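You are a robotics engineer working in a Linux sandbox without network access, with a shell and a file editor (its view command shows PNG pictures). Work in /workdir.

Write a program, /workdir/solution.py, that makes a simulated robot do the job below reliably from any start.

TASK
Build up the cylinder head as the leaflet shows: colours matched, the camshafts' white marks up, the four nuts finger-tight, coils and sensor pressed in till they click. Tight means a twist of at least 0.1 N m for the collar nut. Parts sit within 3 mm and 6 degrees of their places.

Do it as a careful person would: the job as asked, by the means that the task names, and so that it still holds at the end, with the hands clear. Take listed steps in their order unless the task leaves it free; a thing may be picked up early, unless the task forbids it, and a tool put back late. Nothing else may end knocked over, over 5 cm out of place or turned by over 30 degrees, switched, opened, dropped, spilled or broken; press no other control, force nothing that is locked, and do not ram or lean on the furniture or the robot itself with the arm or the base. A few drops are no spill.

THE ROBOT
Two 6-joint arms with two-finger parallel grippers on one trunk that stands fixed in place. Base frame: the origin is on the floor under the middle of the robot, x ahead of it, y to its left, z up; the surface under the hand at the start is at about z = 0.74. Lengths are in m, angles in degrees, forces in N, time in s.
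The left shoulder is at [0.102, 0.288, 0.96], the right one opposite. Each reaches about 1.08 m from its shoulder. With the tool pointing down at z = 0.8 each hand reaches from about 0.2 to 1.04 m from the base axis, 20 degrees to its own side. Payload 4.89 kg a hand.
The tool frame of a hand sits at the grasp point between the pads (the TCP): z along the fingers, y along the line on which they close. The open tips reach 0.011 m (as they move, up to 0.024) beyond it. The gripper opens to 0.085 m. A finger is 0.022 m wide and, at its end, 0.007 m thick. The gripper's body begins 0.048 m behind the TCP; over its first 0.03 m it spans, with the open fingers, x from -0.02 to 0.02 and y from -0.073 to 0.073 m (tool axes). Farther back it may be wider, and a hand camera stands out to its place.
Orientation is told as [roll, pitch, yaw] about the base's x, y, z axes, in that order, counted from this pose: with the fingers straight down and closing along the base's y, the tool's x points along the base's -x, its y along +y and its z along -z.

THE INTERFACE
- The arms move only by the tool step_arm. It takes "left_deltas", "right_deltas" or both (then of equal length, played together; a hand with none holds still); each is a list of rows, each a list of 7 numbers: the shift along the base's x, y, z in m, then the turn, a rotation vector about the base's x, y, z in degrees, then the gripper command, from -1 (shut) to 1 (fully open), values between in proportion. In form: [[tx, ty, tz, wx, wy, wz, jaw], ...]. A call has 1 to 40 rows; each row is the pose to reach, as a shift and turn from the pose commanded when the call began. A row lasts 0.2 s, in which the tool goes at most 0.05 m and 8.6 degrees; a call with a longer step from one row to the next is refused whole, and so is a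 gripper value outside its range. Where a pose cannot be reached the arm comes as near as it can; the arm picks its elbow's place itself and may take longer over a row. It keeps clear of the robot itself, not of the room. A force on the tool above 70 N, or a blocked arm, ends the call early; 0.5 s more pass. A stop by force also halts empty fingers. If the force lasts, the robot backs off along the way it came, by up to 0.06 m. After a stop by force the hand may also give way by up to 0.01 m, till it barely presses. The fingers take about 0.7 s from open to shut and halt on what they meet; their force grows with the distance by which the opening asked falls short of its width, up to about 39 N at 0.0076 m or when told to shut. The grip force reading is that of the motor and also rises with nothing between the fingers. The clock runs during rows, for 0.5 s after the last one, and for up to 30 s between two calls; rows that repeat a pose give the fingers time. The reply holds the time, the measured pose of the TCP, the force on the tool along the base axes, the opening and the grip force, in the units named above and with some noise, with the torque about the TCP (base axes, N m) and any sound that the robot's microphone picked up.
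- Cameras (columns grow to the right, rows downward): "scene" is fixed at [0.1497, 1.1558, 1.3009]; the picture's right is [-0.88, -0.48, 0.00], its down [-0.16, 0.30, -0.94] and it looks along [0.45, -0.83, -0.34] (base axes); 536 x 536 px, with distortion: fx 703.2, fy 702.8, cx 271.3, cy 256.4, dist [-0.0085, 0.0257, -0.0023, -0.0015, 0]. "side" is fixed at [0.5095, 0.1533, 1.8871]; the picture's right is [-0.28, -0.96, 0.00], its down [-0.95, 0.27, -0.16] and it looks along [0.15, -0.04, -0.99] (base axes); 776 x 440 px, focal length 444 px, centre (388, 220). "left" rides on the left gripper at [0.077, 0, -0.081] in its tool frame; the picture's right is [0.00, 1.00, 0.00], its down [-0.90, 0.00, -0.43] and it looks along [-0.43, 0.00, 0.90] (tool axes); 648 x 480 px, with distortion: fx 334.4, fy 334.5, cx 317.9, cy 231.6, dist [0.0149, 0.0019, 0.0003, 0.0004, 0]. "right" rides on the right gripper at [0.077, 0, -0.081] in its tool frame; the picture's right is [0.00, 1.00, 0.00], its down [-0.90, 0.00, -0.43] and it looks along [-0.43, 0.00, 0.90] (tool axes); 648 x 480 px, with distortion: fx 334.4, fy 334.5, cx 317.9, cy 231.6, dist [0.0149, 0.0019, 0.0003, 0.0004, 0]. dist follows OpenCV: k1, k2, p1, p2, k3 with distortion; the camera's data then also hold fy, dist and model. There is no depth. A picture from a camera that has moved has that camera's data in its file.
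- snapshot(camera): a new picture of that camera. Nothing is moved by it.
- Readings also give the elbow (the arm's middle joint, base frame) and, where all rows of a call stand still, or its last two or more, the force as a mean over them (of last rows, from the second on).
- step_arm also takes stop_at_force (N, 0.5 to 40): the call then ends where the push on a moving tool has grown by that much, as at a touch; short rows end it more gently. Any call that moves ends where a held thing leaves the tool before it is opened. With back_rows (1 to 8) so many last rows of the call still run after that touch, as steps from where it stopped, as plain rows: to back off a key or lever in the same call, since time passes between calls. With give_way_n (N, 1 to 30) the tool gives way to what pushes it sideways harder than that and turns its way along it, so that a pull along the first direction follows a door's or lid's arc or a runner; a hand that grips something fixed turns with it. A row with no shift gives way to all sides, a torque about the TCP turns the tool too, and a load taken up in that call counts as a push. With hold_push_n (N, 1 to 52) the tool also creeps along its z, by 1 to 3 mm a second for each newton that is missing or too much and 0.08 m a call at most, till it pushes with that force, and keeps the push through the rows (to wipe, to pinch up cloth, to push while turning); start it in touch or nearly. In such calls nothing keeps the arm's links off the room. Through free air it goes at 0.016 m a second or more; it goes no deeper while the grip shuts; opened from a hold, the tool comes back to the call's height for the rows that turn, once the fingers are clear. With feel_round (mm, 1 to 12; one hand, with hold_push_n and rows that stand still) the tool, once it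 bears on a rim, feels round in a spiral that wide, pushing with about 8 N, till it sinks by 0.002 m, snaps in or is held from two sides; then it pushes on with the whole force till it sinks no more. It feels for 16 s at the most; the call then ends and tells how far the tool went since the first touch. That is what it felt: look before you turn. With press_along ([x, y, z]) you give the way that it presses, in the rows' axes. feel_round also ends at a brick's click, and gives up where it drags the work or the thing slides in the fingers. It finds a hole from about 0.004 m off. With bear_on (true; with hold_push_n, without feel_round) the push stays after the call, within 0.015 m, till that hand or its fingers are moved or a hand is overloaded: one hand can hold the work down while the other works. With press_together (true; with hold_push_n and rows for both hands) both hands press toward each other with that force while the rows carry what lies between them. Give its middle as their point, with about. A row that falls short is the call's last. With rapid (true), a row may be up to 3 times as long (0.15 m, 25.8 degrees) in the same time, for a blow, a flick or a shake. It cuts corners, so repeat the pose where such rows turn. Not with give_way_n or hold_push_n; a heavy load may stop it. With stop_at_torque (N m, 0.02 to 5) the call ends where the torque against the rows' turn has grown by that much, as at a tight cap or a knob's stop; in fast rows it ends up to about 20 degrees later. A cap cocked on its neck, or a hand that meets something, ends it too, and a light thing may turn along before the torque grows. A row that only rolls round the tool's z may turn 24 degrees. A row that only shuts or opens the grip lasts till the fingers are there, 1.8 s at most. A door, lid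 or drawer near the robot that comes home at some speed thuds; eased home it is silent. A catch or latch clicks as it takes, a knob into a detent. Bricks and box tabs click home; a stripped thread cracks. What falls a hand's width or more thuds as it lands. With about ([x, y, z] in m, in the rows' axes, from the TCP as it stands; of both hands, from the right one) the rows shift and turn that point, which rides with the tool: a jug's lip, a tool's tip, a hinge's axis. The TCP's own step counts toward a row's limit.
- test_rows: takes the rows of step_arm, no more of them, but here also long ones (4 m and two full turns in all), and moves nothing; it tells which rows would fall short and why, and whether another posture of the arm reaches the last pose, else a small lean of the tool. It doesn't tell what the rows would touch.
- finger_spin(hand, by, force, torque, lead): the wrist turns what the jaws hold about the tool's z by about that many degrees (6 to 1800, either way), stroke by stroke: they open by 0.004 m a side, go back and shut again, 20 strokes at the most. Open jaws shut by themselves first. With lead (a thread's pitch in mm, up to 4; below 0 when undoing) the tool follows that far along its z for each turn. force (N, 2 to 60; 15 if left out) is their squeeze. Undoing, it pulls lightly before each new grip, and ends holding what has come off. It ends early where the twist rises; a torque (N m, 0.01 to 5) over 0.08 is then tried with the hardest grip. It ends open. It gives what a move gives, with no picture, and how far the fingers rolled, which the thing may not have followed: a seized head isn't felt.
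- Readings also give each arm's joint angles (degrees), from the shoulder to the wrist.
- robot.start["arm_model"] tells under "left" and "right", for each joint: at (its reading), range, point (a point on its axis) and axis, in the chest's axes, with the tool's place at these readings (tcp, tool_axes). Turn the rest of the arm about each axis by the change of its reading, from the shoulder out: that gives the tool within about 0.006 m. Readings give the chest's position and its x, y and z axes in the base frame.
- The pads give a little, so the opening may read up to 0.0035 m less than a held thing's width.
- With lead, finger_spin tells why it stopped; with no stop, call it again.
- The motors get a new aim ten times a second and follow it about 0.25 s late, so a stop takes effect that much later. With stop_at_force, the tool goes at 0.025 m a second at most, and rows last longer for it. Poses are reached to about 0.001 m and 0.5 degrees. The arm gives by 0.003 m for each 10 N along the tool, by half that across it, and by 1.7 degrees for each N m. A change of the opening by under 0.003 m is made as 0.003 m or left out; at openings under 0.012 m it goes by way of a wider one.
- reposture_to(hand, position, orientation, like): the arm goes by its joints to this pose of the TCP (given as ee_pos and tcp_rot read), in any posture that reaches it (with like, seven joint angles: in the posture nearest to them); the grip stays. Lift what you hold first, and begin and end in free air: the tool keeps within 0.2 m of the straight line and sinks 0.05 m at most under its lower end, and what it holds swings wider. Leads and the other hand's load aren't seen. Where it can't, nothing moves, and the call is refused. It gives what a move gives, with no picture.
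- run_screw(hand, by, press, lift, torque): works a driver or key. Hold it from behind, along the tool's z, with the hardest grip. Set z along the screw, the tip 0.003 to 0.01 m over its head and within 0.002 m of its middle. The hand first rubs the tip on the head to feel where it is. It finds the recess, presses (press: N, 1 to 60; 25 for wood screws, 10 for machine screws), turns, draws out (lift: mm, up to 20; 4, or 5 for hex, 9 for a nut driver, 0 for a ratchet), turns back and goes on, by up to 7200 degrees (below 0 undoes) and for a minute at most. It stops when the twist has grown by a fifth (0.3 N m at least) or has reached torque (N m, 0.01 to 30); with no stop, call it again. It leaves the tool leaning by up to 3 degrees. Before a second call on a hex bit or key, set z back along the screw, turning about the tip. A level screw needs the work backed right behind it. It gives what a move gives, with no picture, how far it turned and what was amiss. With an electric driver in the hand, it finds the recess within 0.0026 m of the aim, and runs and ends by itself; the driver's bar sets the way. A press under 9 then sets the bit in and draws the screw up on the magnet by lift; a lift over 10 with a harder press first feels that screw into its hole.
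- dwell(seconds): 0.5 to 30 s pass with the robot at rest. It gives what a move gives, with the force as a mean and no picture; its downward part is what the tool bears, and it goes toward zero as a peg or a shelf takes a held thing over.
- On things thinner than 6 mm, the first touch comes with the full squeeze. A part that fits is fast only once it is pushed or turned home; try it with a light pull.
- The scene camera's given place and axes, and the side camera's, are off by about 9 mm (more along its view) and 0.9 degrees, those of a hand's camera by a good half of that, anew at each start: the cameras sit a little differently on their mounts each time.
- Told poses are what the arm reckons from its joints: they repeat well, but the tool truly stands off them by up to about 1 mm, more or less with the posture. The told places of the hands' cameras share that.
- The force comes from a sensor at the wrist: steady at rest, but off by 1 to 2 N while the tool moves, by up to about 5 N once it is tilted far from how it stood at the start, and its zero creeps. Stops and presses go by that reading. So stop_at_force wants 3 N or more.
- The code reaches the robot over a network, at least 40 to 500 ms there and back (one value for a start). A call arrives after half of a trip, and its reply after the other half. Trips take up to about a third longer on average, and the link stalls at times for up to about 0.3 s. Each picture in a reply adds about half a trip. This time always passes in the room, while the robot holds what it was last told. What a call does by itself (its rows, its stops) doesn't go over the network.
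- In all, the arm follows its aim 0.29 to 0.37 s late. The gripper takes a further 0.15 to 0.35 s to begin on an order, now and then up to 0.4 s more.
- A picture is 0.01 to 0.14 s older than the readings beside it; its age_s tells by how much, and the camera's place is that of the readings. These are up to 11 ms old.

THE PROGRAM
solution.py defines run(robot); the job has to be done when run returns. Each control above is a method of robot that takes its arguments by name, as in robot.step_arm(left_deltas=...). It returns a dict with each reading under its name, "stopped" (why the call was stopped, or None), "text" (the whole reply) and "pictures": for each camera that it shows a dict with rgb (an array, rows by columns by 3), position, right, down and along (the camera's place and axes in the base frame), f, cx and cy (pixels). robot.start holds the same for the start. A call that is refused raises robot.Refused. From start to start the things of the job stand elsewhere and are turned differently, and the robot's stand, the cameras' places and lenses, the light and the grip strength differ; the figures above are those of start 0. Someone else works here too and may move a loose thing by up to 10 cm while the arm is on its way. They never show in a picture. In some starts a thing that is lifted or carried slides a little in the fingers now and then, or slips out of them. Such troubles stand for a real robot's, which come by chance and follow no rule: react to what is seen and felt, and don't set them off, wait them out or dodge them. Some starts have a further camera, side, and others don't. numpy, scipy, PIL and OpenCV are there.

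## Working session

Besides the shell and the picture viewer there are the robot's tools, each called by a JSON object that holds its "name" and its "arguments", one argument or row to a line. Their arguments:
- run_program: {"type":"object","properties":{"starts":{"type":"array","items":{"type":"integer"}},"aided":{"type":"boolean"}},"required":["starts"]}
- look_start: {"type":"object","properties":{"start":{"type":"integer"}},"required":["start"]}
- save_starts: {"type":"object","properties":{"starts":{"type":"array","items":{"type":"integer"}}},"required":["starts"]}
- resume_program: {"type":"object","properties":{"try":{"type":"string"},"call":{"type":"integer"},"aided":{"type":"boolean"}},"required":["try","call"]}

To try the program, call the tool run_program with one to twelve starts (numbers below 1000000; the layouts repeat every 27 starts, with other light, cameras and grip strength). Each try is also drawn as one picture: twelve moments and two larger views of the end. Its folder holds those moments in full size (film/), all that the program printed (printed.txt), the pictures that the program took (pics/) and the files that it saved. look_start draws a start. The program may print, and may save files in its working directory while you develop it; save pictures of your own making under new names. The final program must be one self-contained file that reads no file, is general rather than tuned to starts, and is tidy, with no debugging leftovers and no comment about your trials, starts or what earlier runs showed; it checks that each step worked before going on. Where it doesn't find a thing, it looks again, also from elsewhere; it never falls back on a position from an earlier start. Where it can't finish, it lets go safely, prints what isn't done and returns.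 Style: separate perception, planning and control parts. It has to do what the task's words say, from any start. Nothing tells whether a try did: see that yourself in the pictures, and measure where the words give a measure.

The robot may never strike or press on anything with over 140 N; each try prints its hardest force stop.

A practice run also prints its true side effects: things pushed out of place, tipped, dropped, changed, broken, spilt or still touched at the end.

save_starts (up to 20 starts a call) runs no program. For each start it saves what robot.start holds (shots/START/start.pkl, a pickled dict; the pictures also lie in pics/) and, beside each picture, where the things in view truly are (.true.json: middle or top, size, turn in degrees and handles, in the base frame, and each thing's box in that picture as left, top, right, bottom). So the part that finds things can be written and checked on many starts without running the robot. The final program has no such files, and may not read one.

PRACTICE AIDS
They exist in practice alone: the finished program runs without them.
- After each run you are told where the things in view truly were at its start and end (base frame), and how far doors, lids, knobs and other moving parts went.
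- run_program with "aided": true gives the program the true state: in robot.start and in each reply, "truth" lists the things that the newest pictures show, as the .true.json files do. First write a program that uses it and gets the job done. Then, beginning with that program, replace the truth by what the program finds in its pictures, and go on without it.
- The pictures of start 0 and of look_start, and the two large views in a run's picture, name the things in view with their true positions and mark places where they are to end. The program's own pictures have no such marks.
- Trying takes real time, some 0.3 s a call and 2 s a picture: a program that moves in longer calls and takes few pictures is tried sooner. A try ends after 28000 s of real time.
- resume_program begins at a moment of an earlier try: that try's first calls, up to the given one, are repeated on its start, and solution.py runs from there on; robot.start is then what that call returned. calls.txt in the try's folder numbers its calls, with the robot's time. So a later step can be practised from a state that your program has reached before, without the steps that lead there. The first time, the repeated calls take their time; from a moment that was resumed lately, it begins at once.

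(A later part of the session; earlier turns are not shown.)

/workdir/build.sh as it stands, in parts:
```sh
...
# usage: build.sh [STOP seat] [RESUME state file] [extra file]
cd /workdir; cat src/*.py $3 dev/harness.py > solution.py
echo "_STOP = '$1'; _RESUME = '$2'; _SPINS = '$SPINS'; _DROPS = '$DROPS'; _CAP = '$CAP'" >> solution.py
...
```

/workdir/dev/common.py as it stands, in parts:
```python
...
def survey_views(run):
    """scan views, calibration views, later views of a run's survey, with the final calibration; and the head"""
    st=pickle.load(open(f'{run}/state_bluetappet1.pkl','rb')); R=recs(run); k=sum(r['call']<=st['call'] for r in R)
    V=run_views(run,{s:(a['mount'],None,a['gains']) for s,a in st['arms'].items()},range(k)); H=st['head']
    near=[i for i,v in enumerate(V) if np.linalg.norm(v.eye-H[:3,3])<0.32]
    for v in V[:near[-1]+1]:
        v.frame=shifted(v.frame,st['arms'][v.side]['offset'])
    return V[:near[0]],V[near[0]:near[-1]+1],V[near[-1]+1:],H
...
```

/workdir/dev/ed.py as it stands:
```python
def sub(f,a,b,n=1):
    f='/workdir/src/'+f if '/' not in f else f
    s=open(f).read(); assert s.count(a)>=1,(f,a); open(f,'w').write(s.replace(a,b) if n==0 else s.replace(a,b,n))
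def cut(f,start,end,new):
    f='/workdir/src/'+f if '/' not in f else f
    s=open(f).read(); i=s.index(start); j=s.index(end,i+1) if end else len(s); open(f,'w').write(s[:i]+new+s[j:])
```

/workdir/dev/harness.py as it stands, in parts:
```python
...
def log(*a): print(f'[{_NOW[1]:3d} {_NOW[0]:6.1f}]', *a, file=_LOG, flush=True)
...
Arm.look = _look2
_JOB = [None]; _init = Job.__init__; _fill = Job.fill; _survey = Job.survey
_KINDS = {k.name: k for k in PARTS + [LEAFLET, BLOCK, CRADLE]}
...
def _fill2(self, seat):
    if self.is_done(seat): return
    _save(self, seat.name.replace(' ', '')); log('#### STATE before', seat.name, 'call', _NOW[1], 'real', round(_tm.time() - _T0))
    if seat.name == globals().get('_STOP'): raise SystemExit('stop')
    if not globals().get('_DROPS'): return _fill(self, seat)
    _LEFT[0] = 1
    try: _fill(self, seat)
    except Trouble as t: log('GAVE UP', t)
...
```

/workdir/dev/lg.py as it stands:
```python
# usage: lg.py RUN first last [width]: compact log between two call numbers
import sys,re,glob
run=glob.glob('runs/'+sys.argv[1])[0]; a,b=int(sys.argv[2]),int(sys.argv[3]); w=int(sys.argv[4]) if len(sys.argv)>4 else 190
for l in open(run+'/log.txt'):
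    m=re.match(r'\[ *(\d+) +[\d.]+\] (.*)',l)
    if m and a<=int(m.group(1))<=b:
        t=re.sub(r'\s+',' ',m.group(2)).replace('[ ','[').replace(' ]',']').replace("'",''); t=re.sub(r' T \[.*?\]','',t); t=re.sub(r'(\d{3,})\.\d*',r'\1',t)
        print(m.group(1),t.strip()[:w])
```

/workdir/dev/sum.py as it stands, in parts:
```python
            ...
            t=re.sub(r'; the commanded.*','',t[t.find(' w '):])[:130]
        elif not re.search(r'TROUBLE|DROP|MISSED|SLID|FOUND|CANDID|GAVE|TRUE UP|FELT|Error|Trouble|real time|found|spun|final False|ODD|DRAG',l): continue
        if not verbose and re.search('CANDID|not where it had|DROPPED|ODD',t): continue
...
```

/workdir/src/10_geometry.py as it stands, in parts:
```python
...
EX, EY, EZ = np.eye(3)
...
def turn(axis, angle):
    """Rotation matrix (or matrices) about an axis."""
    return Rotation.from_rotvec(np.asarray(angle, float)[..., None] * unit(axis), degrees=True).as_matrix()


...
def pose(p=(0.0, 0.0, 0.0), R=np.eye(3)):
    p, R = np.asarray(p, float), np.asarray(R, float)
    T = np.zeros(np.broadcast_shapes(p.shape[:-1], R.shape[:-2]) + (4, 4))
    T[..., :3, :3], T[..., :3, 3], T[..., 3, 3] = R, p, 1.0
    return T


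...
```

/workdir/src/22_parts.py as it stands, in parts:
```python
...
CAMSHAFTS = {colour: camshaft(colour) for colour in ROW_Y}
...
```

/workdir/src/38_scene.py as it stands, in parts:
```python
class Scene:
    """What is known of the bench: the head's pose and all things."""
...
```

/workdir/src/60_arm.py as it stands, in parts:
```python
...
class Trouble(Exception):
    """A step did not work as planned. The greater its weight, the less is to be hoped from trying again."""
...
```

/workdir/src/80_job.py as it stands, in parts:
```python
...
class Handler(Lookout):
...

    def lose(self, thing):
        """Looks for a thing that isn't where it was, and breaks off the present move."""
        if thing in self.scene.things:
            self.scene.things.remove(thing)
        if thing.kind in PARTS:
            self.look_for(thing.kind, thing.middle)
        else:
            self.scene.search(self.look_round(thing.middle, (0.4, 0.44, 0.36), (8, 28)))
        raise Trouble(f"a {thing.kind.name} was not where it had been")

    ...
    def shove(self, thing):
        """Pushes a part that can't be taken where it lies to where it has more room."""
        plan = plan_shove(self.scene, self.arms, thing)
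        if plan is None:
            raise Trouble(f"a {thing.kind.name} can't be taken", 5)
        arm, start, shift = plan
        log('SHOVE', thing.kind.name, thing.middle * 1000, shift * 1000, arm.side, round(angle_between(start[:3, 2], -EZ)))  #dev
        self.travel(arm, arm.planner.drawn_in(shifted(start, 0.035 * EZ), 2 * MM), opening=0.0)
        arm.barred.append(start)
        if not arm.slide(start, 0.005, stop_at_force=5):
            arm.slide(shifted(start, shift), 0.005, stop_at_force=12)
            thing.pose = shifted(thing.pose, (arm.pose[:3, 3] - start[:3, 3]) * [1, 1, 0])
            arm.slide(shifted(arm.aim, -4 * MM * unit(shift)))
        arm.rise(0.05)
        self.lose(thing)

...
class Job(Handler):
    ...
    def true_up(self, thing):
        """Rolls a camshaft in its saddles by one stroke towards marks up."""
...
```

```bash
cd /workdir; cat /tmp/bash_jobs.1000/61292b1bcbcc/rc 2>/dev/null; ps aux | grep t_survey | grep -v grep | cut -c1-150; sort /tmp/s0.txt /tmp/s1.txt | cut -c5-190
```

```text
start11 35 6 nuts [0.45, 0.47, 0.57, 0.65] low [('red tappet', 0.54), ('coil', 0.52), ('blue camshaft', 0.43), ('red camshaft', 0.41), ('sensor', 0.48)]
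start12 29 6 nuts [0.65, 0.65, 0.67, 0.68] low [('blue camshaft', 0.53), ('red camshaft', 0.41)]
start18 29 7 nuts [0.62, 0.65, 0.66, 0.71] low [('red camshaft', 0.55), ('coil', 0.5)]
start5 29 6 nuts [0.6, 0.63, 0.64, 0.67] low [('blue camshaft', 0.45), ('red camshaft', 0.44)]
start6 35 7 nuts [0.63, 0.78, 0.78, 0.8] low [('blue camshaft', 0.55), ('red camshaft', 0.53)]
start9 35 7 nuts [0.43, 0.55, 0.66, 0.67] low [('blue camshaft', 0.53), ('red camshaft', 0.49)]
start19 28 7 nuts [0.68, 0.72, 0.78, 0.8] low []
start20 31 7 nuts [0.62, 0.69, 0.72, 0.81] low [('red camshaft', 0.54), ('blue camshaft', 0.52), ('sensor', 0.5)]
start21 31 8 nuts [0.57, 0.58, 0.62, 0.67] low [('blue camshaft', 0.46), ('red camshaft', 0.38)]
start22 39 6 nuts [0.5, 0.52, 0.59, 0.67] low [('red camshaft', 0.55), ('sensor', 0.54), ('blue camshaft', 0.51)]
start23 41 6 nuts [0.61, 0.66, 0.71, 0.76] low [('red camshaft', 0.48)]
start24 31 6 nuts [0.74, 0.77, 0.8, 0.82] low [('sensor', 0.54)]
start26 35 7 nuts [0.68, 0.74, 0.75, 0.8] low []
start28 50 6 nuts [0.63, 0.64, 0.69, 0.79] low []
start29 49 7 nuts [0.57, 0.64, 0.65, 0.69] low [('red camshaft', 0.54), ('blue camshaft', 0.49)]
start30 29 7 nuts [0.78, 0.8, 0.8, 0.86] low [('red camshaft', 0.42)]
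start31 39 8 nuts [0.56, 0.64, 0.7, 0.7] low [('red camshaft', 0.51)]
start32 42 7 nuts [0.64, 0.7, 0.72, 0.74] low []
start33 41 6 nuts [0.63, 0.72, 0.75, 0.78] low []
start1 2280 6 nuts [0.75, 0.77, 0.78, 0.82] low [('blue camshaft', 0.53), ('blue tappet', 0.51)] FALSE blue tappet [878. -31. 754.] q0.59 d293 MISS blue tappet
start2 29 6 nuts [0.67, 0.7, 0.75, 0.81] low [('blue camshaft', 0.54), ('red camshaft', 0.54)]
start3 22 6 nuts [0.72, 0.74, 0.8, 0.84] low []
start5 34 7 nuts [0.63, 0.63, 0.64, 0.67] low [('red camshaft', 0.49)]
start34 26 7 nuts [0.56, 0.59, 0.64, 0.7] low []
start35 30 8 nuts [0.66, 0.68, 0.72, 0.78] low [('blue camshaft', 0.52)]
start37 24 6 nuts [0.4, 0.63, 0.72, 0.81] low [('sensor', 0.55), ('blue camshaft', 0.52)] FALSE red tappet [ 637. -138.  753.] q0.79 d197
start40 34 6 nuts [0.44, 0.7, 0.71, 0.74] low [('red camshaft', 0.54), ('blue camshaft', 0.53)] FALSE coil [ 725. -420.  754.] q0.68 d273
start41 32 7 nuts [0.59, 0.7, 0.71, 0.77] low [('sensor', 0.55), ('blue camshaft', 0.54), ('coil', 0.54)] MISS red camshaft
start42 38 7 nuts [0.63, 0.68, 0.74, 0.83] low [('coil', 0.54)] MISS coil
start43 24 7 nuts [0.64, 0.66, 0.69, 0.78] low [('coil', 0.55), ('blue camshaft', 0.53), ('bridge', 0.5), ('red camshaft', 0.48)]
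start47 35 7 nuts [0.65, 0.66, 0.68, 0.8] low [('red camshaft', 0.48), ('blue camshaft', 0.48), ('sensor', 0.49)]
start52 30 7 nuts [0.65, 0.67, 0.72, 0.75] low [('blue camshaft', 0.51)]
start55 48 6 nuts [0.57, 0.59, 0.62, 0.67] low [('coil', 0.54), ('sensor', 0.51)]
```

```bash
cd /workdir && ps -o pid,etime,time,stat,cmd -p 6313; kill -- -$(cat /tmp/bash_jobs.1000/61292b1bcbcc/pid) 2>/dev/null; cat /tmp/s0.txt | tail -2 | cut -c1-60; cat /tmp/s1.txt | tail -2 | cut -c1-60; cat > /tmp/a.py <<'E'
exec(open('dev/common.py').read())
import cProfile,pstats,signal
scan,cal,later,H=survey_views('runs/015_start1'); sc=Scene(H)
def h(*a): raise KeyboardInterrupt
signal.signal(signal.SIGALRM,h); signal.alarm(100); p=cProfile.Profile(); t0=time.time()
try: p.runcall(sc.search,scan+cal)
except KeyboardInterrupt: import traceback; traceback.print_exc(limit=-8)
print(time.time()-t0); pstats.Stats(p).sort_stats('cumtime').print_stats(12)
E
timeout 200 python3 /tmp/a.py 2>&1 | cut -c1-150 | tail -42
```

```text
  PID     ELAPSED     TIME STAT CMD
016_start52 30 7 nuts [0.65, 0.67, 0.72, 0.75] low [('blue c
016_start57 22 6 nuts [0.76, 0.76, 0.79, 0.84] low []
016_start47 35 7 nuts [0.65, 0.66, 0.68, 0.8] low [('red cam
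016_start55 48 6 nuts [0.57, 0.59, 0.62, 0.67] low [('coil',
Traceback (most recent call last):
  File "<string>", line 953, in complete
  File "<string>", line 1082, in tinted_parts
  File "<string>", line 1068, in attempt
  File "<string>", line 915, in refit
  File "<string>", line 750, in __init__
  File "<string>", line 720, in __init__
  File "<string>", line 688, in find_edges
  File "/tmp/a.py", line 4, in h
    def h(*a): raise KeyboardInterrupt
               ^^^^^^^^^^^^^^^^^^^^^^^
KeyboardInterrupt
100.00126791000366
         68413952 function calls (68413567 primitive calls) in 100.000 seconds

   Ordered by: cumulative time
   List reduced from 295 to 12 due to restriction <12>

   ncalls  tottime  percall  cumtime  percall filename:lineno(function)
      110    0.003    0.000  101.996    0.927 <string>:1064(attempt)
        1    0.000    0.000  100.000  100.000 <string>:949(complete)
        1    0.000    0.000   99.409   99.409 <string>:1072(tinted_parts)
      202    0.005    0.000   77.460    0.383 <string>:910(refit)
      202    0.118    0.001   77.265    0.383 <string>:747(__init__)
    31937    0.664    0.000   50.380    0.002 <string>:715(__init__)
        1    0.000    0.000   47.897   47.897 <string>:1022(find_leaflet)
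        1    0.001    0.001   47.897   47.897 <string>:1002(sweep)
        9    0.000    0.000   30.094    3.344 <string>:1008(fitted)
   834639   22.445    0.000   30.059    0.000 <string>:620(project)
      562    0.148    0.000   26.565    0.047 <string>:732(robust_solve)
    11802    0.242    0.000   26.305    0.002 <string>:752(errors_of)
```

```bash
cd /workdir && for n in 34 35 37 40 42 47 52 55 57; do echo -n "$n: "; grep -h " roll " runs/016_start$n/log.txt | awk '{printf "%.1f ", $NF}'; echo; done; grep -h "real time" runs/016*/log.txt | cut -c1-70
```

```text
34: 1.9 0.1 0.8 0.8 1.8 0.8 
35: 2.7 0.1 1.5 0.3 4.1 2.1 1.2 4.0 2.0 0.5 1.6 1.3 
37: 1.3 0.2 0.5 0.2 0.1 0.3 
40: 0.7 0.1 0.2 0.4 0.2 0.1 
42: 0.5 1.3 0.4 1.0 0.7 0.5 
47: 0.7 0.9 0.8 1.1 1.9 0.6 
52: 1.0 1.4 0.2 2.5 0.7 1.8 
55: 0.3 1.7 1.4 0.0 0.1 0.6 
57: 1.0 1.5 0.3 0.6 0.1 1.3 
[630 2050.9] real time 2254 cpu 523
[474 1714.2] real time 1502 cpu 69
[432 1582.4] real time 1373 cpu 62
[476 1652.3] real time 1480 cpu 83
[453 1679.2] real time 1709 cpu 333
[505 1713.8] real time 1569 cpu 114
[ 16   44.8] real time 24 cpu 1
[447 1703.5] real time 1580 cpu 104
[580 1967.7] real time 1856 cpu 198
[578 2016.9] real time 2198 cpu 402
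[455 1540.4] real time 1416 cpu 71
```

```bash
cd /workdir && cat build.sh && cat > /tmp/e.py <<'E'
exec(open('dev/ed.py').read())
sub('src/80_job.py','''        if plan is None:
            raise Trouble(f"a {thing.kind.name} can't be taken", 5)
''','''        if plan is None:
            self.lose(thing, "can't be taken", 4)
''')
sub('src/80_job.py','''    def lose(self, thing):
        """Looks for a thing that isn't where it was, and breaks off the present move."""''','''    def lose(self, thing, why="was not where it had been", weight=1):
        """Looks for a thing anew whose place is in doubt, and breaks off the present move."""''')
sub('src/80_job.py','''        raise Trouble(f"a {thing.kind.name} was not where it had been")''','''        raise Trouble(f"a {thing.kind.name} {why}", weight)''')
sub('dev/harness.py','''    if not globals().get('_DROPS'): return _fill(self, seat)
''','''    if globals().get('_ROLL') and seat.name in ('red camshaft', 'bridge 2', 'nut 4') and seat.name not in _ROLLED:
        _fill(self, seat); _ROLLED.append(seat.name); rng = np.random.default_rng(_NOW[1])
        cam = [t for t in self.scene.things if t.kind in CAMSHAFTS.values()][rng.integers(2)]; T = cam.pose
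        for _ in range(rng.integers(1, 3)):
            angle = rng.choice([-1, 1]) * rng.uniform(8, 35) if _ == 0 else angle; cam.pose = T @ pose(R=turn(EZ, angle)); log('FORCED ROLL', cam.kind.name, round(angle))
            try: self.true_up(cam)
            except Trouble as t: log('TROUBLE in forced roll', t)
        cam.pose = T; return
    if not globals().get('_DROPS'): return _fill(self, seat)
''')
sub('dev/harness.py','_JOB = [None];','_ROLLED = []; _JOB = [None];')
sub('dev/sum.py','TROUBLE|DROP|','TROUBLE|FORCED|SHOVE|DROP|')
E
python3 /tmp/e.py; sed -i 's/_SPINS *=/_ROLL="'"'"'"$ROLL"'"'"'"; _SPINS=/' /dev/null; cat src/24_seats.py
```

```text
#!/bin/bash
# usage: build.sh [STOP seat] [RESUME state file] [extra file]
cd /workdir; cat src/*.py $3 dev/harness.py > solution.py
echo "_STOP = '$1'; _RESUME = '$2'; _SPINS = '$SPINS'; _DROPS = '$DROPS'; _CAP = '$CAP'" >> solution.py
python3 -c "import ast;ast.parse(open('solution.py').read())"
[ -n "$2" ] && python3 -c "import pickle;print('call',pickle.load(open('$2','rb'))['call'])"; true
class Seat:
    """A part's place in the head. Until it is finished, the part may stand proud by so many mm."""

    def __init__(self, name, kind, x, y, z, R=np.eye(3), proud=0.0):
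        self.name, self.kind, self.pose, self.proud = name, kind, pose(np.array([x, y, z]) * MM, R), proud * MM

    def holds(self, T):
        """Whether a part at this pose in the head's frame is in the seat; its turn about its own z is left aside."""
        off = place(T, self.kind.middle) - place(self.pose, self.kind.middle)
        askew = self.kind is BRIDGE and abs(T[1, 0]) > 0.06
        return (np.linalg.norm(off[:2]) < 2.5 * MM and -3 * MM < off[2] < self.proud + 2.5 * MM and not askew
                and angle_between(T[:3, 2], self.pose[:3, 2]) < (4 if self.kind.radius > 0.07 else 12))

    def pockets(self, kind):
        """The poses in which a part may have fallen into this seat while it is empty."""
        if kind is self.kind:
            return [T for rise in {0.0, self.proud} for top in [shifted(self.pose, rise * EZ)] for T in (top, *kind.mistakable(top))]
        return [pose([*self.pose[:2, 3], -20 * MM])] if kind is SENSOR and self.kind is COIL else []


def assembly_stages():
    """The seats in the leaflet's order, in the stages after which the work is looked over."""
    tappets = [Seat(f"{colour} tappet {i + 1}", TAPPETS[colour], x, ROW_Y[colour], -15)
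               for colour in ROW_Y for i, x in enumerate(BORE_X)]
    shafts = [Seat(f"{colour} camshaft", CAMSHAFTS[colour], 0, ROW_Y[colour], WALL_TOP, np.array([EZ, -EY, EX]).T) for colour in ROW_Y]
    bridges = [Seat(f"bridge {i + 1}", BRIDGE, x, 0, WALL_TOP) for i, x in enumerate(WALL_X)]
    nuts = [Seat(f"nut {i + 1}", NUT, x, y, WALL_TOP + 20, proud=7.7) for i, (x, y) in enumerate(product(WALL_X, STUD_Y))]
    sensor = [Seat("sensor", SENSOR, 0, 0, BOSS_TOP - 20, proud=1.1)]
    coils = [Seat(f"coil {i + 1}", COIL, x, 0, -29, proud=1.1) for i, x in enumerate(WELL_X)]
    return [tappets, shafts + bridges, nuts + sensor + coils]


STAGES = assembly_stages()
SEATS = [seat for stage in STAGES for seat in stage]

sed: couldn't edit /dev/null: not a regular file
```

```bash
cd /workdir && sed -i "s/_CAP = '\$CAP'/_CAP = '\$CAP'; _ROLL = '\$ROLL'/" build.sh && ROLL=1 CAP=4200 ./build.sh && tail -1 solution.py && timeout 300 python3 dev/t_plan.py 17 2>&1 | tail -5 | cut -c1-200
```

```text
_STOP = ''; _RESUME = ''; _SPINS = ''; _DROPS = ''; _CAP = '4200'; _ROLL = '1'
17 27 n4:l1.3(12>12)+l0.1(0>0) ss:r1.2(0>0)+r3.4(60>30) c1:r4.5(44>45) c2:l8.2(18>3)+l3.2(56>30)
```

{"name": "run_program", "arguments": {
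  "starts": [68,70,71,82]
}}

```text
start 68: the program ran to its end; ended at 2078 s after 673 calls; force stops 0; side effects: none; picture: runs/017_start68/film.png
truly, at the start (base frame, m): red-dot tappet middle [0.611, 0.288, 0.752], turned -168.0 degrees; red-dot tappet middle [0.699, 0.405, 0.752], turned -15.0 degrees; red-dot tappet middle [0.669, 0.361, 0.752], turned -97.0 degrees; red-dot tappet middle [0.782, -0.151, 0.752], turned 98.0 degrees; red-band camshaft middle [0.834, 0.284, 0.771], turned -86.0 degrees; blue-dot tappet middle [0.72, 0.292, 0.752], turned -49.0 degrees; blue-dot tappet middle [0.676, 0.085, 0.752], turned -18.0 degrees; blue-dot tappet middle [0.666, 0.154, 0.752], turned 79.0 degrees; blue-dot tappet middle [0.719, 0.188, 0.752], turned -43.0 degrees; blue-band camshaft middle [0.987, 0.24, 0.759], turned 80.0 degrees; bearing bridge middle [0.927, -0.102, 0.75], turned 104.0 degrees; bearing bridge middle [0.878, -0.207, 0.75], turned -81.0 degrees; collar nut middle [0.721, -0.239, 0.747], turned -28.0 degrees; collar nut middle [0.682, -0.254, 0.747], turned 20.0 degrees; collar nut middle [0.698, -0.049, 0.747], turned 132.0 degrees; collar nut middle [1.112, -0.323, 0.747], turned 71.0 degrees
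truly, at the end (base frame, m): red-dot tappet middle [0.779, -0.037, 0.803], turned 103.0 degrees; red-dot tappet middle [0.779, -0.003, 0.803], turned -84.0 degrees; red-dot tappet middle [0.779, 0.053, 0.803], turned -170.0 degrees; red-dot tappet middle [0.779, 0.087, 0.803], turned -172.0 degrees; red-band camshaft middle [0.779, 0.017, 0.829], turned -90.0 degrees; blue-dot tappet middle [0.851, -0.003, 0.803], turned -100.0 degrees; blue-dot tappet middle [0.851, 0.087, 0.803], turned -94.0 degrees; blue-dot tappet middle [0.851, 0.053, 0.803], turned 38.0 degrees; blue-dot tappet middle [0.851, -0.037, 0.803], turned 0.0 degrees; blue-band camshaft middle [0.851, 0.018, 0.829], turned -90.0 degrees; bearing bridge middle [0.815, 0.115, 0.839], turned 90.0 degrees; bearing bridge middle [0.815, -0.065, 0.839], turned -90.0 degrees; collar nut middle [0.755, 0.115, 0.856], turned -19.0 degrees; collar nut middle [0.875, -0.065, 0.856], turned 36.0 degrees; collar nut middle [0.875, 0.115, 0.856], turned 65.0 degrees; collar nut middle [0.755, -0.065, 0.856], turned 71.0 degrees
The cylinder head is built up.

start 70: the program ran to its end; ended at 1933 s after 859 calls; force stops 0; side effects: none; picture: runs/017_start70/film.png
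truly, at the start (base frame, m): red-dot tappet middle [0.573, 0.107, 0.752], turned 75.0 degrees; red-dot tappet middle [0.63, 0.179, 0.752], turned -104.0 degrees; red-dot tappet middle [0.54, 0.205, 0.752], turned -50.0 degrees; red-dot tappet middle [0.62, -0.136, 0.752], turned -66.0 degrees; red-band camshaft middle [0.584, 0.454, 0.759], turned -131.0 degrees; blue-dot tappet middle [0.555, 0.299, 0.752], turned 159.0 degrees; blue-dot tappet middle [0.952, 0.12, 0.752], turned -42.0 degrees; blue-dot tappet middle [0.844, 0.106, 0.752], turned -76.0 degrees; blue-dot tappet middle [0.553, -0.075, 0.752], turned 140.0 degrees; blue-band camshaft middle [0.817, 0.304, 0.771], turned -99.0 degrees; bearing bridge middle [0.673, -0.195, 0.75], turned -97.0 degrees; bearing bridge middle [0.818, -0.382, 0.75], turned 101.0 degrees; collar nut middle [0.841, 0.042, 0.747], turned 130.0 degrees; collar nut middle [0.545, -0.23, 0.747], turned 91.0 degrees; collar nut middle [0.895, -0.177, 0.747], turned 20.0 degrees; collar nut middle [0.605, -0.051, 0.747], turned 112.0 degrees
truly, at the end (base frame, m): red-dot tappet middle [0.679, 0.087, 0.803], turned 8.0 degrees; red-dot tappet middle [0.679, -0.037, 0.803], turned -167.0 degrees; red-dot tappet middle [0.679, -0.003, 0.803], turned -104.0 degrees; red-dot tappet middle [0.679, 0.053, 0.803], turned -68.0 degrees; red-band camshaft middle [0.679, 0.018, 0.829], turned -90.0 degrees; blue-dot tappet middle [0.751, -0.003, 0.803], turned 105.0 degrees; blue-dot tappet middle [0.751, 0.053, 0.803], turned -99.0 degrees; blue-dot tappet middle [0.751, 0.087, 0.803], turned -158.0 degrees; blue-dot tappet middle [0.751, -0.037, 0.803], turned 76.0 degrees; blue-band camshaft middle [0.751, 0.017, 0.829], turned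 -90.0 degrees; bearing bridge middle [0.715, 0.115, 0.839], turned -90.0 degrees; bearing bridge middle [0.667, -0.412, 0.75], turned 180.0 degrees; collar nut middle [0.841, 0.042, 0.747], turned 130.0 degrees; collar nut middle [0.545, -0.23, 0.747], turned 91.0 degrees; collar nut middle [0.895, -0.177, 0.747], turned 20.0 degrees; collar nut middle [0.605, -0.051, 0.747], turned 112.0 degrees
Stopped: the bridge 2 could not be fitted: the bridge 2 does not go in.
Not done: bridge 2, nut 1, nut 2, nut 3, nut 4, sensor, coil 1, coil 2

start 71: the program ran to its end; ended at 1468 s after 456 calls; force stops 0; side effects: none; picture: runs/017_start71/film.png
truly, at the start (base frame, m): red-dot tappet middle [0.432, 0.04, 0.752], turned 175.0 degrees; red-dot tappet middle [0.322, -0.084, 0.752], turned 158.0 degrees; red-dot tappet middle [0.326, -0.233, 0.752], turned 49.0 degrees; red-dot tappet middle [0.33, 0.053, 0.752], turned 80.0 degrees; red-band camshaft middle [0.504, 0.042, 0.771], turned -90.0 degrees; blue-dot tappet middle [0.371, -0.002, 0.752], turned -90.0 degrees; blue-dot tappet middle [0.699, 0.03, 0.752], turned -78.0 degrees; blue-dot tappet middle [0.309, 0.112, 0.752], turned -77.0 degrees; blue-dot tappet middle [0.383, 0.179, 0.752], turned -63.0 degrees; blue-band camshaft middle [0.576, 0.042, 0.771], turned -90.0 degrees; bearing bridge middle [0.434, -0.435, 0.75], turned 74.0 degrees; bearing bridge middle [0.468, -0.64, 0.75], turned -117.0 degrees; collar nut middle [0.352, -0.666, 0.747], turned -88.0 degrees; collar nut middle [0.311, -0.513, 0.747], turned 48.0 degrees; collar nut middle [0.643, -0.301, 0.747], turned -152.0 degrees; collar nut middle [0.472, -0.363, 0.747], turned 166.0 degrees
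truly, at the end (base frame, m): red-dot tappet middle [0.429, -0.197, 0.803], turned -155.0 degrees; red-dot tappet middle [0.429, -0.287, 0.803], turned 44.0 degrees; red-dot tappet middle [0.429, -0.163, 0.803], turned 6.0 degrees; red-dot tappet middle [0.429, -0.253, 0.803], turned 94.0 degrees; red-band camshaft middle [0.429, -0.234, 0.829], turned -90.0 degrees; blue-dot tappet middle [0.501, -0.163, 0.803], turned -38.0 degrees; blue-dot tappet middle [0.501, -0.287, 0.803], turned 160.0 degrees; blue-dot tappet middle [0.501, -0.197, 0.803], turned -73.0 degrees; blue-dot tappet middle [0.501, -0.253, 0.803], turned -66.0 degrees; blue-band camshaft middle [0.501, -0.233, 0.829], turned -90.0 degrees; bearing bridge middle [0.465, -0.135, 0.839], turned 90.0 degrees; bearing bridge middle [0.465, -0.315, 0.839], turned -90.0 degrees; collar nut middle [0.525, -0.315, 0.856], turned 2.0 degrees; collar nut middle [0.311, -0.513, 0.747], turned 48.0 degrees; collar nut middle [0.405, -0.135, 0.856], turned -154.0 degrees; collar nut middle [0.525, -0.135, 0.856], turned -85.0 degrees
Stopped: the nut 4 could not be fitted: the left arm did not get to its pose (None).
Not done: nut 4, sensor, coil 1, coil 2

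start 82: the program ran to its end; ended at 2295 s after 690 calls; force stops 0; side effects: none; picture: runs/017_start82/film.png
truly, at the start (base frame, m): red-dot tappet middle [0.542, 0.276, 0.752], turned -25.0 degrees; red-dot tappet middle [0.61, 0.11, 0.752], turned -70.0 degrees; red-dot tappet middle [0.584, 0.052, 0.752], turned -17.0 degrees; red-dot tappet middle [0.536, -0.08, 0.752], turned -82.0 degrees; red-band camshaft middle [0.857, 0.05, 0.759], turned -83.0 degrees; blue-dot tappet middle [0.649, 0.198, 0.752], turned 85.0 degrees; blue-dot tappet middle [0.547, 0.175, 0.752], turned 150.0 degrees; blue-dot tappet middle [0.585, -0.014, 0.752], turned -172.0 degrees; blue-dot tappet middle [0.521, 0.022, 0.752], turned -6.0 degrees; blue-band camshaft middle [0.789, 0.338, 0.764], turned 3.0 degrees; bearing bridge middle [0.795, -0.195, 0.75], turned 125.0 degrees; bearing bridge middle [0.59, -0.277, 0.75], turned -5.0 degrees; collar nut middle [0.665, -0.137, 0.747], turned 38.0 degrees; collar nut middle [0.642, -0.372, 0.747], turned 47.0 degrees; collar nut middle [0.881, -0.095, 0.747], turned 162.0 degrees; collar nut middle [0.686, -0.178, 0.747], turned -119.0 degrees
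truly, at the end (base frame, m): red-dot tappet middle [0.679, -0.003, 0.803], turned -89.0 degrees; red-dot tappet middle [0.679, -0.037, 0.803], turned -150.0 degrees; red-dot tappet middle [0.679, 0.087, 0.803], turned -90.0 degrees; red-dot tappet middle [0.679, 0.053, 0.803], turned -103.0 degrees; red-band camshaft middle [0.679, 0.018, 0.829], turned -90.0 degrees; blue-dot tappet middle [0.751, -0.037, 0.803], turned 5.0 degrees; blue-dot tappet middle [0.751, -0.003, 0.803], turned 127.0 degrees; blue-dot tappet middle [0.751, 0.087, 0.803], turned 138.0 degrees; blue-dot tappet middle [0.751, 0.053, 0.803], turned -23.0 degrees; blue-band camshaft middle [0.751, 0.017, 0.829], turned -90.0 degrees; bearing bridge middle [0.716, 0.115, 0.839], turned 90.0 degrees; bearing bridge middle [0.715, -0.065, 0.839], turned 90.0 degrees; collar nut middle [0.775, 0.115, 0.856], turned 67.0 degrees; collar nut middle [0.655, -0.065, 0.856], turned 43.0 degrees; collar nut middle [0.655, 0.115, 0.856], turned 163.0 degrees; collar nut middle [0.775, -0.065, 0.856], turned 172.0 degrees
The cylinder head is built up.
```

```bash
cd /workdir && python3 dev/sum.py 017 | cut -c1-1500; grep -h " roll " runs/017_start68/log.txt | awk '{printf "%s%.1f ", $1,$NF}'
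```

```text
===== 017_start68 layout 14
 <48> found all head [814 25 806.] [array([0.01, -0.4 , 0.16]), array([-0.01, 0.4 , -0.16])]
 #blue camshaft: <200> == left cost 1.9 final False lean 9 17 to [1. 0.02 -0.]
 #red camshaft: <252> FORCED ROLL 30 <252> TRUE UP 30 stroke 30 opening 0.0234 leans [45. 14] <259> FORCED ROLL 30 <259> TRUE UP 30 stroke 30 opening 0.0234 leans [45. 14]
 #bridge 2: <301> FORCED ROLL blue camshaft -17 <301> TRUE UP 18 stroke 10 opening 0.057 leans [3. 7.]
 #blue camshaft: <324> TRUE UP 11 stroke 11 opening 0.057 leans [6. 5.34]
 #red camshaft: <345> TRUE UP 52 stroke 40 opening 0.0234 leans [12. 52.]
 #nut 1: <394> spun 2154 twist 2252
 #nut 2: <414> spun 2154 twist 2323
 #nut 3: <435> spun 2154 twist 2283
 #nut 4: <440> == nut 4 right cost 6.6 final False lean 46 46 to [0. 0. 1.] <472> spun 2195 twist 2339 <474> FORCED ROLL blue camshaft -28 <474> TRUE UP 25 stroke 10 opening 0.057 leans [3. 7.] <486> FORCED ROLL blue camshaft -28 <486> TRUE UP 25 stroke 10 opening 0.057 leans [3. 7.]
 #sensor: <497> == right cost 1.3 final False lean 0 0 to [1. 0. 0.] <529> FELT ROUND [1.72 -0.11 0.74] [1.9 -0.1 -1.2]
 #coil 1: <549> TROUBLE a has moved <560> SLID [-0.97 0.01 5.13 0.08 -6.43 0.]
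 #coil 2: <581> == 2 left cost 5.0 final False lean 2 3 to [-1. -0. 0.06] <584> TROUBLE a has moved <587> == 2 left cost 5.0 final False lean 2 3 to [-1. -0. 0.06]
 #blue camshaft: <641> TRUE UP 26 stroke 20 opening 0.057 leans [9. 11.] <654> TRUE UP 7.189911249542281 stroke 7.2 opening 0.057 leans [3. 4.19] <673> real time 1610 cpu 94
===== 017_start70 layout 16
 <42> found all head [714 24 805] [array([-0.16, 0.04, 0.12]), array([0.16, -0.04, -0.12])]
 #red camshaft: <218> FORCED ROLL 30 <218> TRUE UP 30 stroke 30 opening 0.0234 leans [42. 11] <229> FORCED ROLL 30 <229> TRUE UP 30 stroke 30 opening 0.0234 leans [42. 11]
 #bridge 2: <255> == 2 right cost 3.8 final False lean 25 24 to [0. 0. 1.] <279> SLID [-0.32 -0.08 -1.12 0.15 -3.1 -0.33] <283> FELT ROUND [-2.75 0.39 16] [0.2 0.4 0.7] <292> FELT ROUND [-1.62 -0.86 15] [0.2 0. 0.7] <301> FELT ROUND [-1.74 0.23 15] [-0.1 -0.4 0.2] <302> TROUBLE the 2 does not go in <305> SLID [0.33 -0.02 0.77 -0.03 5.25 -0.13] <342> TROUBLE the 2 does not go in <380> SLID [0.51 0.02 -1.21 -0.1 6.58 -0.1] <389> TROUBLE the 2 does not go in <591> == 2 left cost 0.7 final False lean 0 0 to [0. 0. 1.] <859> real time 1864 cpu 185
===== 017_start71 layout 17
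 <42> found all head [465 -224 806] [array([0.08, -0.31, -0.09]), array([-0.08, 0.31, 0.09])]
 #blue tappet 2: <81> FOUND blue tappet [720 -31 752] [-0. -0.04 1.] 0.77 stage 0
 #red tappet 1: <130> TROUBLE on the way to a view the left arm did not get to its pose (None)
 #red camshaft: <243> FORCED ROLL 30 <243> TRUE UP 31 stroke 31 opening 0.0234 leans [45. 13]
 #bridge 2: <289> FORCED ROLL red camshaft -16 <289> TRUE UP 15 stroke 15 opening 0.0234 leans [15. 30] <300> FORCED ROLL red camshaft -16 <300> TRUE UP 15 stroke 15 opening 0.0234 leans [15. 30]
 #nut 1: <329> spun 2151 twist 2268
 #nut 2: <350> spun 2166 twist 2225
 #nut 3: <371> spun 2120 twist 2312
 #nut 4: <376> TROUBLE on the way to a view the left arm did not get to its pose (None) <377> TROUBLE on the way to a view the left arm did not get to its pose (None) <378> TROUBLE on the way to a view the left arm did not get to its pose (None) <378> == nut 4 left cost 1.4 final False lean 12 12 to [0. 0. 1.] <380> TROUBLE the left arm did not get to its pose (None) <383> == nut 4 left cost 1.3 final False lean 12 12 to [0. 0. 1.] <385> TROUBLE the left arm did not get to its pose (None) <388> == nut 4 left cost 1.3 final False lean 12 12 to [0. 0. 1.] <390> TROUBLE the left arm did not get to its pose (None) <456> real time 1161 cpu 65
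===== 017_start82 layout 1
 <45> found all head [714 24 805] [array([0.06, 0.09, -0.14]), array([-0.06, -0.09, 0.14])]
 #blue tappet 4: <113> FOUND blue tappet [545 79 751] [0.01 -0.01 1.] 0.83 stage 0
 #blue camshaft: <213> == left cost 0.7 final False lean 4 5 to [1. -0. -0.]
 #red camshaft: <251> == left cost 2.0 final False lean 7 24 to [1. -0. -0.] <283> FORCED ROLL blue 20 <283> TRUE UP 20 stroke 10 opening 0.0234 leans [12. 22.] <293> FORCED ROLL blue 20 <293> TRUE UP 20 stroke 10 opening 0.0234 leans [12. 22.]
 #bridge 2: <330>  w 0.0 29 stopped in row 6 (left hand): the held thing left the tool <343> FOUND bridge [615 -259 749] [-0.02 -0. 1.] 0.91 stage 0 <363> FORCED ROLL blue camshaft -22 <363> TRUE UP 22 stroke 22 opening 0.057 leans [15. 7.11] <375> FORCED ROLL blue camshaft -22 <375> TRUE UP 22 stroke 22 opening 0.057 leans [15. 7.11]
 #blue camshaft: <394> TRUE UP 25 stroke 25 opening 0.057 leans [9. 16]
 #red camshaft: <419> TRUE UP 3.1681755241803695 stroke 3.2 opening 0.0234 leans [24. 20]
 #nut 1: <453> spun 2152 twist 2134
 #nut 2: <471> spun 2152 twist 2377
 #nut 3: <493> spun 2152 twist 2228
 #nut 4: <512> spun 2162 twist 2058 <514> FORCED ROLL red camshaft -12 <514> TRUE UP 11 stroke 11 opening 0.0234 leans [18. 29] <524> FORCED ROLL red camshaft -12 <524> TRUE UP 11 stroke 11 opening 0.0234 leans [18. 29]
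 #sensor: <535> == left cost 1.2 final False lean 1 0 to [1. 0. 0.]
 #coil 1: <575> == 1 left cost 1.8 final False lean 2 3 to [1. 0. 0.06] <600> SLID [0.03 0.12 0.85 0.26 -3.52 -0.03]
 #coil 2: <619> == 2 right cost 2.4 final False lean 27 28 to [1. 0. 0.06]
 #red camshaft: <690> real time 1753 cpu 103
[2341.2 [2520.7 [31911.2 [31953.2 [32411.3 [3402.8 [34552.2 [35824.4 [3710.1 [3762.3 [3761.8 [63523.4 [6350.1 [64126.1 [6547.2 [6671.5 [6722.2 [6721.6 
```

```bash
cd /workdir && python3 dev/lg.py 017_start71 372 386 260 | grep -v track; python3 dev/lg.py 017_start71 129 131 260; python3 dev/lg.py 017_start70 255 304 170 | grep -v "track\|look"
```

```text
372 . r 1 [525 -314 878] [-1. 1. -88.5] F [-1.4 -0.4 -0.8] w 20.0 0.0
373 . r 5 [525 -314 924] [-1. 1. -88.5] F [-1.2 -0.5 -0.7] w 20.0 0.0
373 #### STATE before nut 4 call 373 real 1045
374 . r 14 [328 -687 1180] [0. 0.1 -45.2] F [-1.1 -0.5 -1.1] w 20.0 0.1
375 . l 1 [328 688 1179] [0.2 0. 44.9] F [0.2 0.9 -0.4] w 85.1 0.0
376 . l 33 [317 -281 933] [-8.5 -7.6 -41.2] F [-0.1 0.8 -0.8] w 85.1 0.2 left hand out of reach, approached as far as the arm can: row 27 (row 27: the arm would meet the other arm; short by 0.034 m and 3.0 degrees)
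376 TROUBLE on the way to a view the left arm did not get to its pose (None)
377 . l 8 [317 -281 933] [-8.5 -7.6 -41.2] F [-0.2 1.1 -0.7] w 85.1 0.0 left hand out of reach, approached as far as the arm can: row 1 (row 1: the arm would meet the other arm; short by 0.02 m and 0.0 degrees)
377 TROUBLE on the way to a view the left arm did not get to its pose (None)
378 . l 9 [317 -281 933] [-8.5 -7.6 -41.2] F [0. 0.9 -1.] w 85.1 0.0 left hand out of reach, approached as far as the arm can: row 1 (row 1: the arm would meet the other arm; short by 0.015 m and 3.0 degrees)
378 TROUBLE on the way to a view the left arm did not get to its pose (None)
378 inspected nut [311 -512 746] [-0. 0. 1.]
378 == nut 4 left cost 1.4 final False lean 12 12 to [0. 0. 1.]
379 . l 1 [317 -281 933] [-8.5 -7.6 -41.2] F [-0.6 1. -1.] w 30.7 0.0
380 . l 9 [316 -299 922] [-7.8 -8.1 -43.3] F [-1.3 1.3 -1.1] w 30.7 0.1 left hand out of reach, approached as far as the arm can: row 2 (row 2: the arm would meet the other arm; short by 0.035 m and 3.0 degrees)
380 TROUBLE the left arm did not get to its pose (None)
381 . l 1 [318 -298 920] [-7.8 -8. -43.4] F [3.6 6.1 -3.9] w 84.5 0.0 the right upper arm leant on something, up to 8 N
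382 . l 7 [359 -474 871] [-27.3 -6.9 -58.] F [-1.1 2.1 -1.9] w 85.1 0.1 the right upper arm leant on something, up to 15 N
383 . look left 88
383 inspected nut [310 -512 746] [-0. 0. 1.]
383 == nut 4 left cost 1.3 final False lean 12 12 to [0. 0. 1.]
384 . l 1 [359 -474 871] [-27.4 -7. -58.] F [-0.7 1.6 -1.7] w 30.1 0.1
385 . l 7 [330 -495 829] [-11.5 -11.4 -65.5] F [-0.7 1.2 -1.1] w 30.1 0.0 left hand out of reach, approached as far as the arm can: row 4 (row 4: the arm would meet the other arm; short by 0.011 m and 3.0 degrees)
385 TROUBLE the left arm did not get to its pose (None)
386 . l 1 [330 -494 829] [-11.5 -11.4 -65.4] F [-0.7 1.4 -1.] w 85.1 0.1
129 . r 19 [327 -688 1180] [0.3 -0.3 -44.7] F [-0.2 0.2 -0.2] w 34.4 0.0
130 . l 36 [342 -269 1089] [11. 9.1 -38.9] F [0.4 0.2 -0.5] w 85.1 0.1 left hand out of reach, approached as far as the arm can: row 28 (row 28: the arm would meet the other arm; short by 0.003 m and 0.0 degrees)
130 TROUBLE on the way to a view the left arm did not get to its pose (None)
131 . l 9 [366 -244 844] [-9.2 10.6 -41.1] F [0.8 0.2 -0.2] w 85.1 0.0
255 inspected bridge [803 -385 749] [0. -0. 1.]
255 == bridge 2 right cost 3.8 final False lean 25 24 to [0. 0. 1.]
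256 . r 1 [831 -398 869] [9.9 10. 0.7] F [-1.6 0.2 -0.2] w 36.5 0.1
257 . r 10 [811 -378 804] [-8.2 23.8 10.6] F [0.2 -0.6 0.] w 36.5 0.1
259 . r 7 {stop_at_force: 5} [813 -380 770] [-8.2 23.7 10.6] F [0. -0.4 -0.3] w 36.5 0.1
260 . r 1 [812 -380 770] [-7.7 23.5 10.8] F [-1.3 -0.3 4.8] w 20.0 39.2
261 . r 5 {stop_at_force: 30} [812 -380 781] [-7.7 23.6 10.8] F [0. -0.3 -1.7] w 20.0 39.7
262 . r 34 [605 -155 782] [0.1 23.8 90.1] F [2.1 -1. -0.8] w 20.0 40.3
263 in hand [-0.12 0.06 -0.19 -0. -0.08 -0.06] q 0.49 68 16 wide [-0.25 0.03 -0.47 -0.02 -0.15 -0.04] 0.5 68 17
264 . r 1 [605 -155 775] [0.1 23.8 90.1] F [1.5 -0.8 -0.8] w 20.0 39.5
265 . r 12 {stop_at_force: 3.5} [605 -155 769] [0.1 23.7 90.1] F [1.7 -0.9 1.7] w 20.0 40.3 stopped in row 8 (right hand): the force on the tool changed by as much as was ask
266 . r 1 [605 -155 769] [0.1 23.8 90.1] F [1.9 -0.8 1.1] w 26.4 0.0
267 . r 4 [605 -155 815] [0. 23.7 90.1] F [1.8 -1.4 0.2] w 26.4 0.1
268 . r 24 [327 -688 1180] [-0.2 0.3 -45.3] F [-0.2 0. 0.1] w 26.4 0.0
269 . l 1 [328 688 1180] [-0.2 0.3 44.7] F [0.4 -0.6 0.3] w 85.3 0.1
270 . l 26 [586 -187 888] [8.1 11.7 -99.2] F [0.1 -1.5 -1.5] w 85.3 0.1
271 inspected bridge [605 -166 749] [-0. 0.01 1.]
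271 == bridge 2 left cost 1.4 final True lean 0 0 to [0. 0. 1.]
272 . l 1 [586 -187 888] [8.1 11.7 -99.2] F [0.1 -1.6 -1.5] w 35.7 0.1
273 . l 5 [605 -165 806] [0. 0.7 -90.1] F [0.5 -0.7 0.] w 35.7 0.0
275 . l 7 {stop_at_force: 5} [605 -166 775] [0. 0.7 -90.2] F [0.5 0. 0.] w 35.7 0.1
276 . l 1 [605 -166 775] [0. 0.7 -90.2] F [0.5 -0.5 -0.2] w 20.0 40.0
277 . l 5 {stop_at_force: 30} [605 -166 787] [0. 0.6 -90.2] F [0.7 -0.5 -1.9] w 20.0 39.6
278 . l 24 [715 -64.9 902] [0.1 0.2 0.1] F [0.3 -0.3 -1.8] w 20.0 40.0
279 in hand [-0.27 -0.16 0.61 -0.01 -0.21 -0.21] q 0.43 73 13 wide [-0.32 -0.08 -1.12 0.15 -3.1 -0.33] 0.57 73 23
279 SLID [-0.32 -0.08 -1.12 0.15 -3.1 -0.33]
279 head seen off by [-0.52 0.38 0.17]
280 . l 3 [714 -64.6 896] [-0.1 3.2 0.1] F [0.3 0. -0.8] w 20.0 39.9
281 . l 1 [715 -64.6 896] [-0.1 3.2 0.1] F [0.3 0.1 -2.] w 20.0 39.8
282 . l 19 {stop_at_force: 6.0} [714 -64.8 894] [-0.1 3.2 0.1] F [-0.9 0. -0.5] w 20.0 39.8 stopped in row 4 (left hand): the force on the tool changed by as much as was aske
282 lowered [-0.55 -0.11 31.04] [-0.9 0. -0.5]
283 . l 3 {hold_push_n: 10, press_along: [0, 0, -1], feel_round: 2.5} [712 -64.3 880] [0.3 6.3 1.4] F [0.2 0.4 0.7] w 20.0 39.8 the left tool went since the first touch: [-0.
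283 FELT ROUND [-2.75 0.39 16.44] [0.2 0.4 0.7]
284 . l 3 [712 -64.1 905] [0.3 6.3 1.3] F [0.7 0.1 -1.8] w 20.0 39.9
285 . l 3 [715 -65.4 901] [0.1 3.1 -0.2] F [0.5 -0.5 -1.4] w 20.0 40.1
286 in hand [-0.12 0.01 -0.33 0.01 -0.75 0.13] q 0.51 73 19 wide [0.08 -0. 1.35 -0.09 2.33 0.11] 0.58 73 24
286 head seen off by [-0.54 0.02 -0.03]
287 . l 2 [716 -65.6 896] [0.3 3.8 -0.2] F [-1. 0.3 1.2] w 20.0 40.1
288 . l 1 [715 -64.2 895] [0.3 4. -0.2] F [0.6 -0.3 -1.6] w 20.0 39.7
289 . l 1 [714 -65.5 895] [0.3 3.9 -0.2] F [0. -0.1 -1.3] w 20.0 39.8
290 . l 1 [715 -65.6 896] [0.3 4. -0.2] F [-0.4 -0.6 -0.9] w 20.0 39.1
291 . l 19 {stop_at_force: 6.0} [715 -65.4 895] [0.4 3.4 -0.1] F [-0.9 0.2 -0.6] w 20.0 40.2 stopped in row 4 (left hand): the force on the tool changed by as much as was ask
291 lowered [-0.32 -0.36 32.22] [-0.9 0.2 -0.6]
292 . l 3 {hold_push_n: 10, press_along: [0, 0, -1], feel_round: 2.5} [713 -65.9 878] [0. 7.7 -0.5] F [0.2 0. 0.7] w 20.0 39.3 the left tool went since the first touch: [-0.0
292 FELT ROUND [-1.62 -0.86 15.32] [0.2 0. 0.7]
293 . l 3 [714 -65.6 904] [0. 7.7 -0.5] F [0.4 0.2 -1.8] w 20.0 39.8
294 . l 3 [716 -64.9 900] [0.1 4.1 0.2] F [0. -0.4 -1.1] w 20.0 39.6
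295 in hand [0.01 -0.01 -0.07 -0. 0.92 0.03] q 0.54 73 21 wide [0.26 0.07 1.32 -0.07 3.7 -0.12] 0.55 73 22
295 head seen off by [-0.44 -0.08 0.05]
296 . l 2 [715 -64.4 895] [-0.1 3.1 0.2] F [0.5 -0.1 -0.8] w 20.0 39.3
297 . l 1 [715 -65.6 895] [-0.1 3.1 0.2] F [0.4 0.4 -1.4] w 20.0 39.7
298 . l 1 [715 -65.6 895] [-0.1 3.1 0.2] F [0.6 0.1 -1.3] w 20.0 40.1
299 . l 1 [715 -64.4 895] [-0.1 3.1 0.2] F [0.6 -0.6 -1.9] w 20.0 40.1
300 . l 19 {stop_at_force: 6.0} [715 -64.9 895] [0. 3. 0.2] F [-1.4 0.2 -1.3] w 20.0 39.8 stopped in row 4 (left hand): the force on the tool changed by as much as was asked;
300 lowered [-0.14 0.23 32.4] [-1.4 0.2 -1.3]
301 . l 3 {hold_push_n: 10, press_along: [0, 0, -1], feel_round: 2.5} [713 -64.9 878] [0. 6.3 -0.3] F [-0.1 -0.4 0.2] w 20.0 39.8 the left tool went since the first touch: [-
301 FELT ROUND [-1.74 0.23 15.2] [-0.1 -0.4 0.2]
302 . l 3 [713 -64.7 904] [0. 6.3 -0.3] F [0.6 0. -1.9] w 20.0 39.9
302 TROUBLE the bridge 2 does not go in
303 . l 1 [713 -64.8 904] [0. 6.2 -0.3] F [0.4 0.3 -1.9] w 20.0 39.3
304 . l 37 [624 315 787] [0.2 2.9 89.8] F [0.4 -0.2 -1.3] w 20.0 39.5
```

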